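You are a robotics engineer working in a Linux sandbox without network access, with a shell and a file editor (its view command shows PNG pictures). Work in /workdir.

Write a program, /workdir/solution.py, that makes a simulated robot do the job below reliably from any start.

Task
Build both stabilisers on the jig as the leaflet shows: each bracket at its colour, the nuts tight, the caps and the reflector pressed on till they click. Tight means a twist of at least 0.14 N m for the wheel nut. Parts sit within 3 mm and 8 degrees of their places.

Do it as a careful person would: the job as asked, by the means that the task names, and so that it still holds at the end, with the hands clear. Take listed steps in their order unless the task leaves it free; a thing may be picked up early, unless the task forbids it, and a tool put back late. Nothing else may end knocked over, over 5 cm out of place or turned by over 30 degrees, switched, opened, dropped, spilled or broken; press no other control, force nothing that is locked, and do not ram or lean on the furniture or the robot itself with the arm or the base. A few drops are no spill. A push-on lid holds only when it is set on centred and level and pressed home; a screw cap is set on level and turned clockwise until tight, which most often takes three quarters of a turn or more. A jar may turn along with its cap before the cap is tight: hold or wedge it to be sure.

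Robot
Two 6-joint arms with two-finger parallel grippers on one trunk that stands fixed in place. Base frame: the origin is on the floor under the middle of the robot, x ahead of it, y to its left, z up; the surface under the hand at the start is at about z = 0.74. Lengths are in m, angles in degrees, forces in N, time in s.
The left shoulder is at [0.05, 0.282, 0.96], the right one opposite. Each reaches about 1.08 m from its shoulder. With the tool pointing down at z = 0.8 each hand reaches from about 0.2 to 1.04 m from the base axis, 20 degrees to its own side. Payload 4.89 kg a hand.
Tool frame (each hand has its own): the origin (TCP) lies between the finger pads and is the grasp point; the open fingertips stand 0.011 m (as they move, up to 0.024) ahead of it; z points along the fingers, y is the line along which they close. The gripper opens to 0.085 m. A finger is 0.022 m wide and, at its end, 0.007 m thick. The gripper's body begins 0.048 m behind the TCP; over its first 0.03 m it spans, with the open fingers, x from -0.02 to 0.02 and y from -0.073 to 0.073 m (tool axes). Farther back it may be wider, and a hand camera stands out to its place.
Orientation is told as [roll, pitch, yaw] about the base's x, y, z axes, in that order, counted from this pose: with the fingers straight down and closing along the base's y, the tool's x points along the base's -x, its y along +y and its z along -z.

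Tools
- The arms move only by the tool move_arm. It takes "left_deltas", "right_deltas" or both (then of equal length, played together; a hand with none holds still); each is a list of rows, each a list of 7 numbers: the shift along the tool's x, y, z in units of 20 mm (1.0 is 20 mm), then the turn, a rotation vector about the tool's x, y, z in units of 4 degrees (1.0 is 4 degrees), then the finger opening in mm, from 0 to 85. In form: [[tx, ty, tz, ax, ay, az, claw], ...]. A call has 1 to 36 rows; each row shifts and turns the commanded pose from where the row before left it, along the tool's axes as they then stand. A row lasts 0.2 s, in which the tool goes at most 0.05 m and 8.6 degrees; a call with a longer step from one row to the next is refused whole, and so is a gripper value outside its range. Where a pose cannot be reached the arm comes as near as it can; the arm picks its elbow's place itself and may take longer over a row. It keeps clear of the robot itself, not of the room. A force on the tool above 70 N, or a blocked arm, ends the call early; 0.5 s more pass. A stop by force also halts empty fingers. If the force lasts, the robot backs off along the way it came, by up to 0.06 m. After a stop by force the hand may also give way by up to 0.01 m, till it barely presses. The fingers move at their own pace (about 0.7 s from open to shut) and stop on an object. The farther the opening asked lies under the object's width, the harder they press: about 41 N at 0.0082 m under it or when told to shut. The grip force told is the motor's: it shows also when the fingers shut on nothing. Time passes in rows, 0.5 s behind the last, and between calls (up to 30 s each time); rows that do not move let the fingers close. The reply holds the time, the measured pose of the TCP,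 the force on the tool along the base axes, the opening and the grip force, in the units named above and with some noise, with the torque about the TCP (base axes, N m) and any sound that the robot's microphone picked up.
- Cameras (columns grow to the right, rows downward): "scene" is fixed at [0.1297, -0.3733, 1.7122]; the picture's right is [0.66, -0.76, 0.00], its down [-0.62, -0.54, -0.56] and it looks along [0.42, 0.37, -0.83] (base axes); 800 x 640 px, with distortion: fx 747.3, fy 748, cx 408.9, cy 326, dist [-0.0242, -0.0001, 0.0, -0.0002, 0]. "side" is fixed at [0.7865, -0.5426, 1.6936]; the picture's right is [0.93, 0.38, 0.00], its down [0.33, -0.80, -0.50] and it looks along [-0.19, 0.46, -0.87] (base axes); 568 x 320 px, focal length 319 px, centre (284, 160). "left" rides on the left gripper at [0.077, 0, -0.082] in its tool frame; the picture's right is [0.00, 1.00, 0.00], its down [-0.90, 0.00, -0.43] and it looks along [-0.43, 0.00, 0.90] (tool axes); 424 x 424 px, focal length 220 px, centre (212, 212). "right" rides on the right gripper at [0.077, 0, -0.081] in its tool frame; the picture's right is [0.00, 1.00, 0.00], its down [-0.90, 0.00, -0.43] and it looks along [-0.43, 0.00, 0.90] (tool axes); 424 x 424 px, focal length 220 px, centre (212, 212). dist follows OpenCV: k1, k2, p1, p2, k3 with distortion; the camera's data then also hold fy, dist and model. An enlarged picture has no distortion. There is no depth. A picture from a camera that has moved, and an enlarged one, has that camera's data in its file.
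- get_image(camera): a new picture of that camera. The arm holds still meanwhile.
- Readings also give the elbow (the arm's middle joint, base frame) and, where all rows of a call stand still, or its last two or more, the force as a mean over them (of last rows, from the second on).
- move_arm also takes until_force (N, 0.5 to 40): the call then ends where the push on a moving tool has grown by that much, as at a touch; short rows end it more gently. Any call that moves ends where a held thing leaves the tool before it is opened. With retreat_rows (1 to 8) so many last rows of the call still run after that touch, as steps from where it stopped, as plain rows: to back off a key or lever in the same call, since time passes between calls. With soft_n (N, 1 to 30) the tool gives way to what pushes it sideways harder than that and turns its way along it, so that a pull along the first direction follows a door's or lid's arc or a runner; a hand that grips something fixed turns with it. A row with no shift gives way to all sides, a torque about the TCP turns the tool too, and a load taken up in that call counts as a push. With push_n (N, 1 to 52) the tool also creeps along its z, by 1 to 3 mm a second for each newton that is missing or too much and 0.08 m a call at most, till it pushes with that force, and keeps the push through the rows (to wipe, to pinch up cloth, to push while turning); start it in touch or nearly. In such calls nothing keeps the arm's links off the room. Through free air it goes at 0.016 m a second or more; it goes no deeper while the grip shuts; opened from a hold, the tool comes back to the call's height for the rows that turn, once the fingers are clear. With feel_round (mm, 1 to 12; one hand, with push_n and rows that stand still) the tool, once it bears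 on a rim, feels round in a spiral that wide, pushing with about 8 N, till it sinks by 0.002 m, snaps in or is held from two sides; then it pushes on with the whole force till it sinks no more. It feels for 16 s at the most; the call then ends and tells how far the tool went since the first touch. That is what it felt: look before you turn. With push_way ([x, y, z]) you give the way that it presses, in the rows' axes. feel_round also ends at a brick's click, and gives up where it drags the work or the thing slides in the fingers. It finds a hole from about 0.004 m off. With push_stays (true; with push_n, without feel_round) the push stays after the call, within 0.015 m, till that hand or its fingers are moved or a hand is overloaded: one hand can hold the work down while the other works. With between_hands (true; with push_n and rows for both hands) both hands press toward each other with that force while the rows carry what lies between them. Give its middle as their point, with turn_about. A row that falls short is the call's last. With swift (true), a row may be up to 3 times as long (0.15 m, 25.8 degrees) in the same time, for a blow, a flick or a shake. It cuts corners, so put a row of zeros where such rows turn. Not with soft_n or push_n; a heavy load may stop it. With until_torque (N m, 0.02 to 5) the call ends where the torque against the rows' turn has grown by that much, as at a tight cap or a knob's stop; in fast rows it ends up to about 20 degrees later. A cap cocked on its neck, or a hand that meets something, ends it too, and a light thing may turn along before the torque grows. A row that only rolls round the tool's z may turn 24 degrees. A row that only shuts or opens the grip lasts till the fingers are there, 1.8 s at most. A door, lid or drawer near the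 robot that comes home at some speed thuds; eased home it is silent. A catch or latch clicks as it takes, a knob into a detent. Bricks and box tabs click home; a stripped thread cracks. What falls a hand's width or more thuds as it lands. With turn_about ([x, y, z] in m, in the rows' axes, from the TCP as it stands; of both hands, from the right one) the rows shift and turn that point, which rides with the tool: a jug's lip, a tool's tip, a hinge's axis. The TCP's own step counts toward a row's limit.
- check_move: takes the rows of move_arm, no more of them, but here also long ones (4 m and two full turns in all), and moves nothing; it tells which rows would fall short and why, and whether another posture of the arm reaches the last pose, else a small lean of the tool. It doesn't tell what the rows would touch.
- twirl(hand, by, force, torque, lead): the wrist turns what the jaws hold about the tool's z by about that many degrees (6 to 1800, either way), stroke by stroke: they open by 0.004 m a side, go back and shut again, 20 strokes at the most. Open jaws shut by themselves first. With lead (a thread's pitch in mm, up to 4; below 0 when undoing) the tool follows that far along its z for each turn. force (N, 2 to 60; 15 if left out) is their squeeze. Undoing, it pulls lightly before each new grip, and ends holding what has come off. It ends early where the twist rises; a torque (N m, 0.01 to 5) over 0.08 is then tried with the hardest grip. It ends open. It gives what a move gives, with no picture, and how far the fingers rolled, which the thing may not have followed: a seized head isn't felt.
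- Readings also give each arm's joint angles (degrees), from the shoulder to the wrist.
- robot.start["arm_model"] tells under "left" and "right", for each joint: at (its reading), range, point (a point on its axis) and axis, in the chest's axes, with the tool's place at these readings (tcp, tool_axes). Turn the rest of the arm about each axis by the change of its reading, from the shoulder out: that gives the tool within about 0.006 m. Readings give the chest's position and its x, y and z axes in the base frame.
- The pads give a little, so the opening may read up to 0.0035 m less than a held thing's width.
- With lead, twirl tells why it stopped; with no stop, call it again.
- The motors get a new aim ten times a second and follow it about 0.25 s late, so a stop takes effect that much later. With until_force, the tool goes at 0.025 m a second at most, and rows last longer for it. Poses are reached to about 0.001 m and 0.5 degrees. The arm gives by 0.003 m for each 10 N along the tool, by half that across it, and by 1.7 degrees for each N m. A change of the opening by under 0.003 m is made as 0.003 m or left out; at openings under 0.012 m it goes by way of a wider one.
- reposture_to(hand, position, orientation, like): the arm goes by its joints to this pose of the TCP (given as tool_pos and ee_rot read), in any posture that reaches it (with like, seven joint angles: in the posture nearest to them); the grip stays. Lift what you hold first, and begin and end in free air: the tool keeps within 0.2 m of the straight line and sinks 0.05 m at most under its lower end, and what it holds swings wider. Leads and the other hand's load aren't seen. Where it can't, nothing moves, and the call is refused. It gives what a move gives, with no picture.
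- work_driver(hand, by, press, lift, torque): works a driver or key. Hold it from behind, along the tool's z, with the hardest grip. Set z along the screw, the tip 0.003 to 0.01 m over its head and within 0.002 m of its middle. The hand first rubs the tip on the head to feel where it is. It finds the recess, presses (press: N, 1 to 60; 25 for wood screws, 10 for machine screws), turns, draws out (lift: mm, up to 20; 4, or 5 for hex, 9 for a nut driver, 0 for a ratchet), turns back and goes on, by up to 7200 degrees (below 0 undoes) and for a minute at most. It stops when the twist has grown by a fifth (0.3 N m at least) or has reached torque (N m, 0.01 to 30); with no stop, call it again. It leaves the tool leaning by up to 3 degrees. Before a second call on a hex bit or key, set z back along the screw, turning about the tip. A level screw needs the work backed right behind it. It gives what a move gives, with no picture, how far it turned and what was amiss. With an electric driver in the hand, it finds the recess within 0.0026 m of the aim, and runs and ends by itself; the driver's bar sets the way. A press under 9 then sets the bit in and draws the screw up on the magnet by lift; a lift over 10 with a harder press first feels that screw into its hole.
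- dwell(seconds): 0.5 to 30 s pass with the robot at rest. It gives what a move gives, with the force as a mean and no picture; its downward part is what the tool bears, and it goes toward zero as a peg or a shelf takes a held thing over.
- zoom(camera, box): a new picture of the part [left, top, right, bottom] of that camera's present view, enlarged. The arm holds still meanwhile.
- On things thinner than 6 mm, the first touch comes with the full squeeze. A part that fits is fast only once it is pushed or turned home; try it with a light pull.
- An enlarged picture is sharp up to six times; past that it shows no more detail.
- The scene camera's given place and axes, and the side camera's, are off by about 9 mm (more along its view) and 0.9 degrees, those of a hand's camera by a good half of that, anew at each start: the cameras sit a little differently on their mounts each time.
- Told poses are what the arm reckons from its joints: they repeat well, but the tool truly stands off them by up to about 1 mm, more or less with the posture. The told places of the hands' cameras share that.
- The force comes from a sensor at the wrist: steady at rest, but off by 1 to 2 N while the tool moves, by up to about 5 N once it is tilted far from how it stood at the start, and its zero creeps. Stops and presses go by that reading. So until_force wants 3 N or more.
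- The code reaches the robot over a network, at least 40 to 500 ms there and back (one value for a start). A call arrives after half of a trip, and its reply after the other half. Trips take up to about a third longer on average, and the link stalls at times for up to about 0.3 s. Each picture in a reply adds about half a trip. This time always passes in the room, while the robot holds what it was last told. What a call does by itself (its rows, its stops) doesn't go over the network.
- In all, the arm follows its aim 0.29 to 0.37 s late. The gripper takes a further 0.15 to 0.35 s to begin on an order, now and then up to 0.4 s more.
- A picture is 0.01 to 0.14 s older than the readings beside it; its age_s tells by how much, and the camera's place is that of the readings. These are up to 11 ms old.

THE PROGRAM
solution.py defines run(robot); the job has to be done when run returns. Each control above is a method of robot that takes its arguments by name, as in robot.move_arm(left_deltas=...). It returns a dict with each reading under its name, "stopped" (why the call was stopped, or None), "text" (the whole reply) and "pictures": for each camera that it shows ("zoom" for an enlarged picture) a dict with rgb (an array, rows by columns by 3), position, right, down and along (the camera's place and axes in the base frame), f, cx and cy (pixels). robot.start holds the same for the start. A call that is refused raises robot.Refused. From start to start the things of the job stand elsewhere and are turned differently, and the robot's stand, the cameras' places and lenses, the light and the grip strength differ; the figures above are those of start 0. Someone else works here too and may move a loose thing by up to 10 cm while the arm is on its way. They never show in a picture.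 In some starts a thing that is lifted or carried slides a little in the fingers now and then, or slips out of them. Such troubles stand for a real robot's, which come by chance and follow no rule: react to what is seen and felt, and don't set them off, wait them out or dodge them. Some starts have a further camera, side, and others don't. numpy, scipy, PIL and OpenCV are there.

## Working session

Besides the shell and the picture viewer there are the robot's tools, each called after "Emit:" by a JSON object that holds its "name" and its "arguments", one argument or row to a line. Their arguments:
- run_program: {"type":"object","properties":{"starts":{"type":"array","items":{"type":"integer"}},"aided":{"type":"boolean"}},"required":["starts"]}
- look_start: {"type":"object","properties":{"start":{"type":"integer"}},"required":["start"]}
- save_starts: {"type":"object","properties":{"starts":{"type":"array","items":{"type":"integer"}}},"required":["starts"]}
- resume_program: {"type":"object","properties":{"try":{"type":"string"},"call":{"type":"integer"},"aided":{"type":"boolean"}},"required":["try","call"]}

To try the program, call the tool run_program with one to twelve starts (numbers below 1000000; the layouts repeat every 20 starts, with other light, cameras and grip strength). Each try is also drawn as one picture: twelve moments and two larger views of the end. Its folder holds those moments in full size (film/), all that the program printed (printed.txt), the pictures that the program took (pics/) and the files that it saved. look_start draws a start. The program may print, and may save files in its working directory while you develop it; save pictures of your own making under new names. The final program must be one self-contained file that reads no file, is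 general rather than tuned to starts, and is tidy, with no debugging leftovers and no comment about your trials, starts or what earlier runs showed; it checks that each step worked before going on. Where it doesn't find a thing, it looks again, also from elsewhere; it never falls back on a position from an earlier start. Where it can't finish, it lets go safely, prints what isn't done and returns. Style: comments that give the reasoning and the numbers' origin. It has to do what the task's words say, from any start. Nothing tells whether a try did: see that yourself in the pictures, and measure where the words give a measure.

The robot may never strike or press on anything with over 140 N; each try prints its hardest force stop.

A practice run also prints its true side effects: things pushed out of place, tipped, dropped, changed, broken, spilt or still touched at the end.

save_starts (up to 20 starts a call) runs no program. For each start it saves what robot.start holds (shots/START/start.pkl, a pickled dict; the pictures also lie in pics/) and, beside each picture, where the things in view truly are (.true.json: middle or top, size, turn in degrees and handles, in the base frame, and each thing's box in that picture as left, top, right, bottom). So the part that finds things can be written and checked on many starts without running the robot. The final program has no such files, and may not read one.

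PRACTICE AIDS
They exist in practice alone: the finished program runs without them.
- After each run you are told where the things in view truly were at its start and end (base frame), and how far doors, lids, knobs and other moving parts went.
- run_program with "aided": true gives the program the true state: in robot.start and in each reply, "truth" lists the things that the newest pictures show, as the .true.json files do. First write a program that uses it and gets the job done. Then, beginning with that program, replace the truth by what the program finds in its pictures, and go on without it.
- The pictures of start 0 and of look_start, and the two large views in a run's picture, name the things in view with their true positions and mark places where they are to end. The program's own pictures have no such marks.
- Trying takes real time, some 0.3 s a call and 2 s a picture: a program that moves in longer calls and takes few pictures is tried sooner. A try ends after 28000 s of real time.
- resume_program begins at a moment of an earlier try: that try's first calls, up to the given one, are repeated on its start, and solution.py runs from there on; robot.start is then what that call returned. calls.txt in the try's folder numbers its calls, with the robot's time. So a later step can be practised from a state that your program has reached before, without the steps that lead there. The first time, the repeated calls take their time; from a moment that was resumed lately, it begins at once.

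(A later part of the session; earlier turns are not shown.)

Emit:
{"name": "run_program", "arguments": {
  "starts": [4,6,9,0,10,11,13,14,15,17]
}}

```text
start 4: the program ran to its end; ended at 1390 s after 796 calls; force stops 1, the hardest at 70 N; side effects: none; picture: runs/024_start4/film.png
truly, at the start (base frame, m): wheel bolt middle [0.542, 0.249, 0.785], turned -82.0 degrees; green-banded bracket middle [0.678, 0.284, 0.77], turned -175.0 degrees; thick spacer middle [0.784, 0.245, 0.746], turned -12.0 degrees; wheel washer middle [0.529, 0.348, 0.759], turned -82.0 degrees; brass bush middle [0.509, 0.116, 0.755], turned 49.0 degrees; stabiliser wheel middle [0.839, 0.385, 0.755], turned 14.0 degrees; wheel washer middle [0.491, 0.242, 0.759], turned -82.0 degrees; wheel bolt middle [0.611, -0.125, 0.785], turned -97.0 degrees; red-banded bracket middle [0.689, -0.174, 0.77], turned 3.0 degrees; thick spacer middle [0.521, -0.054, 0.746], turned 139.0 degrees; wheel washer middle [0.599, -0.225, 0.759], turned -97.0 degrees; brass bush middle [0.736, -0.314, 0.755], turned -35.0 degrees; stabiliser wheel middle [0.85, -0.3, 0.755], turned -48.0 degrees; wheel washer middle [0.56, -0.119, 0.759], turned -97.0 degrees; wheel nut middle [0.484, 0.291, 0.763], turned -82.0 degrees; hub cap middle [0.58, 0.455, 0.754], turned -99.0 degrees
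truly, at the end (base frame, m): wheel bolt middle [0.746, 0.115, 0.824], turned -90.0 degrees; green-banded bracket middle [0.675, 0.115, 0.778], turned -90.0 degrees; thick spacer middle [0.746, 0.114, 0.806], turned -20.0 degrees; wheel washer middle [0.5, 0.138, 0.741], turned -114.0 degrees; brass bush middle [0.746, 0.114, 0.829], turned 53.0 degrees; stabiliser wheel middle [0.747, 0.114, 0.829], turned -12.0 degrees; wheel washer middle [0.359, 0.047, 0.741], turned -120.0 degrees; wheel bolt middle [0.744, -0.034, 0.824], turned -90.0 degrees; red-banded bracket middle [0.674, -0.035, 0.778], turned -90.0 degrees; thick spacer middle [0.745, -0.034, 0.806], turned 129.0 degrees; wheel washer middle [0.745, -0.035, 0.813], turned -88.0 degrees; brass bush middle [0.744, -0.034, 0.829], turned -34.0 degrees; stabiliser wheel middle [0.745, -0.034, 0.829], turned -31.0 degrees; wheel washer middle [0.745, 0.115, 0.813], turned -75.0 degrees; wheel nut middle [0.459, 0.029, 0.745], turned -120.0 degrees; hub cap middle [0.58, 0.455, 0.754], turned -99.0 degrees
Setback: the washer didn't come between the fingers.
Setback: the washer can't be got at.
Setback: the washer didn't come between the fingers.
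Setback: the washer didn't come between the fingers.
Setback: the washer can't be got at.
Setback: the washer can't be got at.
Setback: the washer can't be got at.
Setback: the washer can't be got at.
Setback: the washer can't be got at.
Setback: the washer can't be got at.
Setback: the washer is no longer where it was.
Setback: the washer didn't come between the fingers.
Setback: the washer didn't come between the fingers.
Setback: the washer can't be got at.
Setback: the washer didn't come between the fingers.
TO DO 7

start 6: the program ran to its end; ended at 1222 s after 753 calls; force stops 0; side effects: none; picture: runs/024_start6/film.png
truly, at the start (base frame, m): wheel bolt middle [0.612, 0.005, 0.785], turned -122.0 degrees; green-banded bracket middle [0.781, 0.147, 0.77], turned 166.0 degrees; thick spacer middle [0.789, -0.13, 0.754], turned 64.0 degrees; wheel washer middle [0.665, 0.09, 0.759], turned -122.0 degrees; brass bush middle [0.627, -0.081, 0.755], turned 79.0 degrees; stabiliser wheel middle [0.915, 0.275, 0.755], turned 85.0 degrees; wheel washer middle [0.568, 0.033, 0.759], turned -122.0 degrees; wheel bolt middle [0.716, -0.3, 0.785], turned -90.0 degrees; red-banded bracket middle [0.796, -0.354, 0.77], turned 6.0 degrees; thick spacer middle [0.682, -0.117, 0.754], turned -142.0 degrees; wheel washer middle [0.716, -0.4, 0.759], turned -90.0 degrees; brass bush middle [0.618, -0.414, 0.755], turned -89.0 degrees; stabiliser wheel middle [0.933, -0.453, 0.755], turned -40.0 degrees; wheel washer middle [0.664, -0.3, 0.759], turned -90.0 degrees; wheel nut middle [0.595, 0.075, 0.763], turned -122.0 degrees; hub cap middle [0.6, 0.159, 0.76], turned 65.0 degrees
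truly, at the end (base frame, m): wheel bolt middle [0.845, -0.035, 0.824], turned -151.0 degrees; green-banded bracket middle [0.774, -0.035, 0.778], turned -90.0 degrees; thick spacer middle [0.846, -0.185, 0.806], turned 110.0 degrees; wheel washer middle [0.845, -0.036, 0.813], turned -135.0 degrees; brass bush middle [0.845, -0.035, 0.829], turned 76.0 degrees; stabiliser wheel middle [0.844, -0.036, 0.829], turned 19.0 degrees; wheel washer middle [0.528, -0.082, 0.741], turned -120.0 degrees; wheel bolt middle [0.845, -0.185, 0.824], turned -90.0 degrees; red-banded bracket middle [0.774, -0.185, 0.778], turned -90.0 degrees; thick spacer middle [0.845, -0.035, 0.806], turned -140.0 degrees; brass bush middle [0.845, -0.185, 0.829], turned -85.0 degrees; stabiliser wheel middle [0.845, -0.185, 0.829], turned -31.0 degrees; wheel washer middle [0.845, -0.036, 0.846], turned -75.0 degrees; wheel nut middle [0.595, 0.075, 0.763], turned -122.0 degrees; hub cap middle [0.59, 0.247, 0.754], turned -103.0 degrees; wheel nut middle [0.664, -0.35, 0.763], turned -90.0 degrees
Setback: the cap is no longer where it was.
Setback: the washer can't be got at.
Setback: the washer didn't come between the fingers.
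Setback: the washer can't be got at.
Setback: the washer can't be got at.
Setback: the washer can't be got at.
Setback: the washer can't be got at.
Setback: the washer can't be got at.
Setback: the washer can't be got at.
Setback: the washer didn't come between the fingers.
Setback: the washer can't be got at.
Setback: the washer can't be got at.
Setback: the washer can't be got at.
Setback: the washer can't be got at.
Setback: the washer didn't come between the fingers.
Setback: the washer can't be got at.
TO DO 6

start 9: the program ran to its end; ended at 303 s after 326 calls; force stops 0; side effects: none; picture: runs/024_start9/film.png
truly, at the start (base frame, m): wheel bolt middle [0.459, 0.175, 0.785], turned -108.0 degrees; green-banded bracket middle [0.695, 0.288, 0.77], turned -172.0 degrees; thick spacer middle [0.463, 0.038, 0.746], turned -6.0 degrees; wheel washer middle [0.49, 0.27, 0.759], turned -108.0 degrees; brass bush middle [0.584, 0.197, 0.755], turned 96.0 degrees; stabiliser wheel middle [0.84, 0.341, 0.755], turned -117.0 degrees; wheel washer middle [0.409, 0.191, 0.759], turned -108.0 degrees; wheel bolt middle [0.624, -0.175, 0.785], turned -91.0 degrees; red-banded bracket middle [0.734, -0.227, 0.77], turned 17.0 degrees; thick spacer middle [0.686, -0.001, 0.754], turned 85.0 degrees; wheel washer middle [0.623, -0.275, 0.759], turned -91.0 degrees; brass bush middle [0.426, -0.23, 0.755], turned -54.0 degrees; stabiliser wheel middle [0.88, -0.341, 0.755], turned 67.0 degrees; wheel washer middle [0.572, -0.174, 0.759], turned -91.0 degrees; wheel nut middle [0.425, 0.239, 0.763], turned -108.0 degrees; hub cap middle [0.439, 0.316, 0.764], turned 65.0 degrees
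truly, at the end (base frame, m): wheel bolt middle [0.459, 0.175, 0.785], turned -108.0 degrees; green-banded bracket middle [0.338, -0.06, 0.754], turned -150.0 degrees; thick spacer middle [0.463, 0.038, 0.746], turned -6.0 degrees; wheel washer middle [0.358, 0.082, 0.741], turned -150.0 degrees; brass bush middle [0.584, 0.197, 0.755], turned 96.0 degrees; stabiliser wheel middle [0.84, 0.341, 0.755], turned -117.0 degrees; wheel washer middle [0.409, 0.191, 0.759], turned -108.0 degrees; wheel bolt middle [0.624, -0.175, 0.785], turned -91.0 degrees; red-banded bracket middle [0.734, -0.227, 0.77], turned 17.0 degrees; thick spacer middle [0.686, -0.001, 0.754], turned 85.0 degrees; wheel washer middle [0.623, -0.275, 0.759], turned -91.0 degrees; brass bush middle [0.426, -0.23, 0.755], turned -54.0 degrees; stabiliser wheel middle [0.88, -0.341, 0.755], turned 67.0 degrees; wheel washer middle [0.572, -0.174, 0.759], turned -91.0 degrees; wheel nut middle [0.425, 0.239, 0.763], turned -108.0 degrees; hub cap middle [0.439, 0.316, 0.764], turned 65.0 degrees
Setback: the arm fell short of its goal.
Setback: the arm fell short of its goal.
Setback: the arm fell short of its goal.
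Setback: the arm fell short of its goal.
Setback: the arm fell short of its goal.
Setback: the arm fell short of its goal.
Setback: the arm fell short of its goal.
Setback: the arm fell short of its goal.
Setback: the arm fell short of its goal.
Setback: the arm fell short of its goal.
Setback: the arm fell short of its goal.
Setback: the arm fell short of its goal.
Setback: the arm fell short of its goal.
Setback: the arm fell short of its goal.
Setback: the arm fell short of its goal.
Setback: the arm fell short of its goal.
Setback: the arm fell short of its goal.
Setback: the arm fell short of its goal.
Setback: the arm fell short of its goal.
Setback: the arm fell short of its goal.
Setback: the arm fell short of its goal.
Setback: the arm fell short of its goal.
Setback: the arm fell short of its goal.
Setback: the arm fell short of its goal.
Setback: the arm fell short of its goal.
Setback: the arm fell short of its goal.
TO DO 19

start 0: the program ran to its end; ended at 1329 s after 661 calls; force stops 0; side effects: none; picture: runs/024_start0/film.png
truly, at the start (base frame, m): wheel bolt middle [0.492, 0.188, 0.785], turned -99.0 degrees; green-banded bracket middle [0.628, 0.268, 0.77], turned 173.0 degrees; thick spacer middle [0.416, 0.317, 0.75], turned -104.0 degrees; wheel washer middle [0.507, 0.286, 0.759], turned -99.0 degrees; brass bush middle [0.474, 0.043, 0.755], turned -42.0 degrees; stabiliser wheel middle [0.75, 0.411, 0.755], turned 80.0 degrees; wheel washer middle [0.441, 0.195, 0.759], turned -99.0 degrees; wheel bolt middle [0.574, -0.15, 0.785], turned -93.0 degrees; red-banded bracket middle [0.65, -0.193, 0.77], turned -1.0 degrees; thick spacer middle [0.701, -0.132, 0.746], turned 102.0 degrees; wheel washer middle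 [0.568, -0.25, 0.759], turned -93.0 degrees; brass bush middle [0.603, 0.046, 0.763], turned 121.0 degrees; stabiliser wheel middle [0.818, -0.268, 0.755], turned 33.0 degrees; wheel washer middle [0.522, -0.147, 0.759], turned -93.0 degrees; wheel nut middle [0.448, 0.245, 0.763], turned -99.0 degrees; hub cap middle [0.366, 0.397, 0.754], turned -148.0 degrees
truly, at the end (base frame, m): wheel bolt middle [0.695, 0.115, 0.824], turned -90.0 degrees; green-banded bracket middle [0.625, 0.115, 0.778], turned -90.0 degrees; thick spacer middle [0.695, -0.035, 0.806], turned 38.0 degrees; wheel washer middle [0.696, 0.116, 0.813], turned -124.0 degrees; brass bush middle [0.695, 0.116, 0.829], turned -34.0 degrees; stabiliser wheel middle [0.75, 0.411, 0.755], turned 80.0 degrees; wheel washer middle [0.441, 0.195, 0.759], turned -99.0 degrees; wheel bolt middle [0.695, -0.035, 0.824], turned -30.0 degrees; red-banded bracket middle [0.624, -0.036, 0.778], turned -90.0 degrees; thick spacer middle [0.696, 0.116, 0.806], turned 113.0 degrees; wheel washer middle [0.695, -0.035, 0.813], turned -75.0 degrees; brass bush middle [0.649, 0.004, 0.756], turned -70.0 degrees; stabiliser wheel middle [0.818, -0.268, 0.755], turned 33.0 degrees; wheel washer middle [0.522, -0.147, 0.759], turned -93.0 degrees; wheel nut middle [0.448, 0.245, 0.763], turned -99.0 degrees; hub cap middle [0.366, 0.397, 0.754], turned -148.0 degrees
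Setback: the bolt slipped out of the fingers.
Setback: the spacer didn't come between the fingers.
Setback: the bush slipped out of the fingers.
Setback: the bush slipped out of the fingers.
Setback: the bush slipped out of the fingers.
Setback: the bush can't be got at.
Setback: the bush can't be got at.
Setback: the bush can't be got at.
Setback: the bush can't be got at.
Setback: the bush can't be got at.
Setback: no way to take the bush as it lies.
Setback: the bush can't be got at.
Setback: no way to take the bush as it lies.
Setback: the bush can't be got at.
Setback: the bush can't be got at.
Setback: the bush can't be got at.
Setback: the bush can't be got at.
TO DO 10

start 10: the program ran to its end; ended at 1546 s after 723 calls; force stops 0; side effects: none; picture: runs/024_start10/film.png
truly, at the start (base frame, m): wheel bolt middle [0.471, 0.053, 0.785], turned -81.0 degrees; green-banded bracket middle [0.652, 0.182, 0.77], turned 156.0 degrees; thick spacer middle [0.677, -0.033, 0.754], turned -1.0 degrees; wheel washer middle [0.455, 0.152, 0.759], turned -81.0 degrees; brass bush middle [0.464, 0.084, 0.765], turned -51.0 degrees; stabiliser wheel middle [0.821, 0.277, 0.755], turned 167.0 degrees; wheel washer middle [0.42, 0.045, 0.759], turned -81.0 degrees; wheel bolt middle [0.566, -0.25, 0.785], turned -90.0 degrees; red-banded bracket middle [0.634, -0.311, 0.77], turned 2.0 degrees; thick spacer middle [0.46, -0.087, 0.746], turned 86.0 degrees; wheel washer middle [0.566, -0.35, 0.759], turned -90.0 degrees; brass bush middle [0.354, -0.32, 0.755], turned 43.0 degrees; stabiliser wheel middle [0.793, -0.356, 0.755], turned -45.0 degrees; wheel washer middle [0.514, -0.25, 0.759], turned -90.0 degrees; wheel nut middle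 [0.412, 0.094, 0.763], turned -81.0 degrees; hub cap middle [0.492, 0.306, 0.754], turned 102.0 degrees
truly, at the end (base frame, m): wheel bolt middle [0.695, 0.015, 0.824], turned -94.0 degrees; green-banded bracket middle [0.625, 0.014, 0.778], turned -89.0 degrees; thick spacer middle [0.695, -0.135, 0.806], turned -58.0 degrees; wheel washer middle [0.695, 0.015, 0.813], turned -75.0 degrees; brass bush middle [0.695, 0.016, 0.829], turned -47.0 degrees; stabiliser wheel middle [0.695, 0.016, 0.829], turned 160.0 degrees; wheel washer middle [0.695, 0.015, 0.846], turned -57.0 degrees; wheel bolt middle [0.695, -0.135, 0.824], turned -95.0 degrees; red-banded bracket middle [0.625, -0.136, 0.778], turned -89.0 degrees; thick spacer middle [0.695, 0.015, 0.806], turned 88.0 degrees; wheel washer middle [0.695, -0.135, 0.813], turned -75.0 degrees; brass bush middle [0.696, -0.135, 0.829], turned 75.0 degrees; stabiliser wheel middle [0.695, -0.135, 0.829], turned 6.0 degrees; wheel washer middle [0.695, -0.135, 0.846], turned -77.0 degrees; wheel nut middle [0.695, 0.015, 0.852], turned -72.0 degrees; hub cap middle [0.695, 0.016, 0.85], turned 91.0 degrees
Setback: the wheel slipped out of the fingers.
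Setback: the reflector slipped out of the fingers.
TO DO 0

start 11: the program ran to its end; ended at 1603 s after 663 calls; force stops 0; side effects: none; picture: runs/024_start11/film.png
truly, at the start (base frame, m): wheel bolt middle [0.592, 0.127, 0.785], turned -90.0 degrees; green-banded bracket middle [0.634, 0.004, 0.757], turned -89.0 degrees; thick spacer middle [0.69, 0.09, 0.746], turned 165.0 degrees; wheel washer middle [0.591, 0.227, 0.759], turned -90.0 degrees; brass bush middle [0.672, 0.131, 0.755], turned 147.0 degrees; stabiliser wheel middle [0.884, 0.329, 0.755], turned -29.0 degrees; wheel washer middle [0.54, 0.126, 0.759], turned -90.0 degrees; wheel bolt middle [0.666, -0.25, 0.785], turned -90.0 degrees; red-banded bracket middle [0.718, -0.181, 0.761], turned -102.0 degrees; thick spacer middle [0.741, -0.476, 0.746], turned -112.0 degrees; wheel washer middle [0.666, -0.35, 0.759], turned -90.0 degrees; brass bush middle [0.836, -0.199, 0.755], turned 45.0 degrees; stabiliser wheel middle [0.871, -0.399, 0.755], turned 101.0 degrees; wheel washer middle [0.614, -0.25, 0.759], turned -90.0 degrees; wheel nut middle [0.539, 0.176, 0.763], turned -90.0 degrees; hub cap middle [0.539, 0.226, 0.764], turned -90.0 degrees
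truly, at the end (base frame, m): wheel bolt middle [0.794, 0.015, 0.824], turned -95.0 degrees; green-banded bracket middle [0.723, 0.015, 0.778], turned -90.0 degrees; thick spacer middle [0.795, 0.015, 0.806], turned 179.0 degrees; wheel washer middle [0.794, 0.015, 0.813], turned -104.0 degrees; brass bush middle [0.795, 0.015, 0.829], turned 142.0 degrees; stabiliser wheel middle [0.795, 0.015, 0.829], turned -54.0 degrees; wheel washer middle [0.795, 0.015, 0.846], turned -93.0 degrees; wheel bolt middle [0.794, -0.135, 0.824], turned -94.0 degrees; red-banded bracket middle [0.724, -0.136, 0.778], turned -89.0 degrees; brass bush middle [0.795, -0.135, 0.829], turned 58.0 degrees; stabiliser wheel middle [0.795, -0.134, 0.829], turned 129.0 degrees; wheel washer middle [0.794, -0.134, 0.846], turned -77.0 degrees; wheel nut middle [0.794, 0.015, 0.852], turned -133.0 degrees; hub cap middle [0.795, 0.015, 0.85], turned -91.0 degrees; wheel nut middle [0.794, -0.135, 0.852], turned -101.0 degrees; hub cap middle [0.795, -0.134, 0.85], turned -171.0 degrees
TO DO 0

start 13: the program ran to its end; ended at 1446 s after 753 calls; force stops 0; side effects: none; picture: runs/024_start13/film.png
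truly, at the start (base frame, m): wheel bolt middle [0.444, 0.035, 0.785], turned -92.0 degrees; green-banded bracket middle [0.619, 0.198, 0.77], turned -162.0 degrees; thick spacer middle [0.571, -0.119, 0.754], turned -135.0 degrees; wheel washer middle [0.446, 0.135, 0.759], turned -92.0 degrees; brass bush middle [0.598, 0.358, 0.755], turned 60.0 degrees; stabiliser wheel middle [0.783, 0.249, 0.755], turned -61.0 degrees; wheel washer middle [0.392, 0.037, 0.759], turned -92.0 degrees; wheel bolt middle [0.566, -0.25, 0.785], turned -90.0 degrees; red-banded bracket middle [0.629, -0.195, 0.754], turned -91.0 degrees; thick spacer middle [0.643, -0.093, 0.754], turned 30.0 degrees; wheel washer middle [0.566, -0.35, 0.759], turned -90.0 degrees; brass bush middle [0.74, -0.21, 0.755], turned 144.0 degrees; stabiliser wheel middle [0.803, -0.406, 0.755], turned 161.0 degrees; wheel washer middle [0.514, -0.25, 0.759], turned -90.0 degrees; wheel nut middle [0.393, 0.087, 0.763], turned -92.0 degrees; hub cap middle [0.368, 0.227, 0.759], turned -19.0 degrees
truly, at the end (base frame, m): 
Setback: the bolt has slid in the fingers.
Setback: the wheel slipped out of the fingers.
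Setback: the washer didn't come between the fingers.
Setback: the washer didn't come between the fingers.
Setback: the washer slipped out of the fingers.
Setback: the washer can't be got at.
Setback: the washer can't be got at.
Setback: the washer can't be got at.
Setback: the washer can't be got at.
Setback: no way to take the washer as it lies.
Setback: the washer can't be got at.
Setback: the washer can't be got at.
Setback: the washer can't be got at.
Setback: the washer can't be got at.
Setback: the washer didn't come between the fingers.
Setback: the washer didn't come between the fingers.
Setback: the washer can't be got at.
TO DO 7

start 14: the program ran to its end; ended at 1567 s after 723 calls; force stops 0; side effects: none; picture: runs/024_start14/film.png
truly, at the start (base frame, m): wheel bolt middle [0.56, -0.024, 0.785], turned -103.0 degrees; green-banded bracket middle [0.69, -0.046, 0.761], turned -28.0 degrees; thick spacer middle [0.809, -0.121, 0.754], turned -60.0 degrees; wheel washer middle [0.582, 0.073, 0.759], turned -103.0 degrees; brass bush middle [0.532, 0.144, 0.765], turned -15.0 degrees; stabiliser wheel middle [0.875, 0.223, 0.755], turned 69.0 degrees; wheel washer middle [0.509, -0.013, 0.759], turned -103.0 degrees; wheel bolt middle [0.67, -0.305, 0.785], turned -90.0 degrees; red-banded bracket middle [0.752, -0.362, 0.77], turned 7.0 degrees; thick spacer middle [0.522, -0.192, 0.746], turned 0.0 degrees; wheel washer middle [0.67, -0.405, 0.759], turned -90.0 degrees; brass bush middle [0.594, -0.145, 0.755], turned 170.0 degrees; stabiliser wheel middle [0.873, -0.481, 0.755], turned -78.0 degrees; wheel washer middle [0.618, -0.305, 0.759], turned -90.0 degrees; wheel nut middle [0.521, 0.036, 0.763], turned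 -103.0 degrees; hub cap middle [0.493, 0.091, 0.76], turned 3.0 degrees
truly, at the end (base frame, m): wheel bolt middle [0.794, -0.035, 0.824], turned -96.0 degrees; green-banded bracket middle [0.723, -0.035, 0.778], turned -90.0 degrees; thick spacer middle [0.796, -0.185, 0.806], turned 0.0 degrees; wheel washer middle [0.794, -0.034, 0.813], turned -120.0 degrees; brass bush middle [0.794, -0.034, 0.829], turned -15.0 degrees; stabiliser wheel middle [0.794, -0.034, 0.829], turned 46.0 degrees; wheel washer middle [0.794, -0.034, 0.846], turned -104.0 degrees; wheel bolt middle [0.795, -0.185, 0.824], turned -95.0 degrees; red-banded bracket middle [0.724, -0.186, 0.778], turned -89.0 degrees; thick spacer middle [0.794, -0.035, 0.806], turned 29.0 degrees; wheel washer middle [0.795, -0.185, 0.813], turned -59.0 degrees; brass bush middle [0.795, -0.185, 0.829], turned 170.0 degrees; stabiliser wheel middle [0.795, -0.185, 0.829], turned -54.0 degrees; wheel washer middle [0.795, -0.184, 0.846], turned -26.0 degrees; wheel nut middle [0.794, -0.035, 0.852], turned -147.0 degrees; hub cap middle [0.794, -0.034, 0.85], turned -18.0 degrees
Setback: the spacer didn't come between the fingers.
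Setback: the washer didn't come between the fingers.
TO DO 0

start 15: the program ran to its end; ended at 1262 s after 699 calls; force stops 0; side effects: none; picture: runs/024_start15/film.png
truly, at the start (base frame, m): wheel bolt middle [0.716, 0.08, 0.785], turned -90.0 degrees; green-banded bracket middle [0.749, 0.026, 0.754], turned -88.0 degrees; thick spacer middle [0.849, 0.127, 0.746], turned -8.0 degrees; wheel washer middle [0.716, 0.18, 0.759], turned -90.0 degrees; brass bush middle [0.648, -0.021, 0.755], turned 62.0 degrees; stabiliser wheel middle [0.998, 0.238, 0.755], turned -175.0 degrees; wheel washer middle [0.664, 0.08, 0.759], turned -90.0 degrees; wheel bolt middle [0.642, -0.236, 0.785], turned -81.0 degrees; red-banded bracket middle [0.801, -0.336, 0.77], turned -10.0 degrees; thick spacer middle [0.727, -0.46, 0.746], turned 15.0 degrees; wheel washer middle [0.658, -0.334, 0.759], turned -81.0 degrees; brass bush middle [0.545, -0.289, 0.747], turned -80.0 degrees; stabiliser wheel middle [0.939, -0.484, 0.755], turned 65.0 degrees; wheel washer middle [0.591, -0.244, 0.759], turned -81.0 degrees; wheel nut middle [0.664, 0.13, 0.763], turned -90.0 degrees; hub cap middle [0.466, 0.05, 0.754], turned 132.0 degrees
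truly, at the end (base frame, m): wheel bolt middle [0.846, -0.035, 0.824], turned -95.0 degrees; green-banded bracket middle [0.775, -0.035, 0.778], turned -90.0 degrees; thick spacer middle [0.845, -0.035, 0.806], turned -32.0 degrees; wheel washer middle [0.845, -0.035, 0.813], turned -104.0 degrees; brass bush middle [0.846, -0.035, 0.829], turned 52.0 degrees; stabiliser wheel middle [0.846, -0.035, 0.829], turned 173.0 degrees; wheel washer middle [0.846, -0.035, 0.846], turned -122.0 degrees; wheel bolt middle [0.844, -0.185, 0.824], turned -95.0 degrees; red-banded bracket middle [0.773, -0.185, 0.778], turned -90.0 degrees; thick spacer middle [0.844, -0.184, 0.806], turned 30.0 degrees; wheel washer middle [0.844, -0.185, 0.813], turned -73.0 degrees; brass bush middle [0.844, -0.185, 0.829], turned 17.0 degrees; stabiliser wheel middle [0.844, -0.185, 0.829], turned 86.0 degrees; wheel washer middle [0.844, -0.185, 0.846], turned -92.0 degrees; wheel nut middle [0.846, -0.035, 0.852], turned -159.0 degrees; hub cap middle [0.846, -0.035, 0.85], turned 118.0 degrees
TO DO 0

start 17: the program ran to its end; ended at 1361 s after 701 calls; force stops 0; side effects: none; picture: runs/024_start17/film.png
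truly, at the start (base frame, m): wheel bolt middle [0.62, 0.179, 0.785], turned -86.0 degrees; green-banded bracket middle [0.687, 0.215, 0.77], turned 178.0 degrees; thick spacer middle [0.489, 0.162, 0.746], turned 175.0 degrees; wheel washer middle [0.613, 0.279, 0.759], turned -86.0 degrees; brass bush middle [0.414, 0.048, 0.755], turned -105.0 degrees; stabiliser wheel middle [0.814, 0.262, 0.755], turned -76.0 degrees; wheel washer middle [0.568, 0.176, 0.759], turned -86.0 degrees; wheel bolt middle [0.523, -0.072, 0.785], turned -94.0 degrees; red-banded bracket middle [0.69, -0.289, 0.77], turned 25.0 degrees; thick spacer middle [0.693, 0.009, 0.754], turned 42.0 degrees; wheel washer middle [0.516, -0.172, 0.759], turned -94.0 degrees; brass bush middle [0.723, -0.036, 0.763], turned -138.0 degrees; stabiliser wheel middle [0.889, -0.357, 0.755], turned -128.0 degrees; wheel washer middle [0.471, -0.069, 0.759], turned -94.0 degrees; wheel nut middle [0.565, 0.226, 0.763], turned -86.0 degrees; hub cap middle [0.535, 0.28, 0.764], turned -7.0 degrees
truly, at the end (base frame, m): wheel bolt middle [0.745, 0.065, 0.824], turned -95.0 degrees; green-banded bracket middle [0.675, 0.066, 0.778], turned -90.0 degrees; thick spacer middle [0.746, 0.065, 0.806], turned 176.0 degrees; wheel washer middle [0.745, 0.066, 0.813], turned -105.0 degrees; brass bush middle [0.746, 0.065, 0.829], turned -105.0 degrees; stabiliser wheel middle [0.746, 0.066, 0.829], turned -89.0 degrees; wheel washer middle [0.745, 0.065, 0.846], turned -92.0 degrees; wheel bolt middle [0.745, -0.085, 0.824], turned -96.0 degrees; red-banded bracket middle [0.673, -0.084, 0.778], turned -91.0 degrees; thick spacer middle [0.744, -0.085, 0.806], turned 20.0 degrees; wheel washer middle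 [0.744, -0.085, 0.813], turned -91.0 degrees; brass bush middle [0.744, -0.085, 0.829], turned 179.0 degrees; stabiliser wheel middle [0.745, -0.085, 0.829], turned -108.0 degrees; wheel washer middle [0.745, -0.085, 0.846], turned -106.0 degrees; wheel nut middle [0.745, 0.065, 0.852], turned -129.0 degrees; hub cap middle [0.746, 0.066, 0.85], turned -22.0 degrees
TO DO 0
```

```bash
cd /workdir && wc -l src/*.py && ls runs | tail -15
```

```text
    17 src/a_head.py
   286 src/b_geom.py
   191 src/c_shapes.py
   158 src/d_vision.py
   289 src/e_find.py
   281 src/f_arm.py
   202 src/g_plan.py
   194 src/h_hands.py
    84 src/i_look.py
   328 src/j_job.py
  2030 total
020_start7
020_start8
021_start8
022_start8
023_start8
024_start0
024_start10
024_start11
024_start13
024_start14
024_start15
024_start17
024_start4
024_start6
024_start9
```

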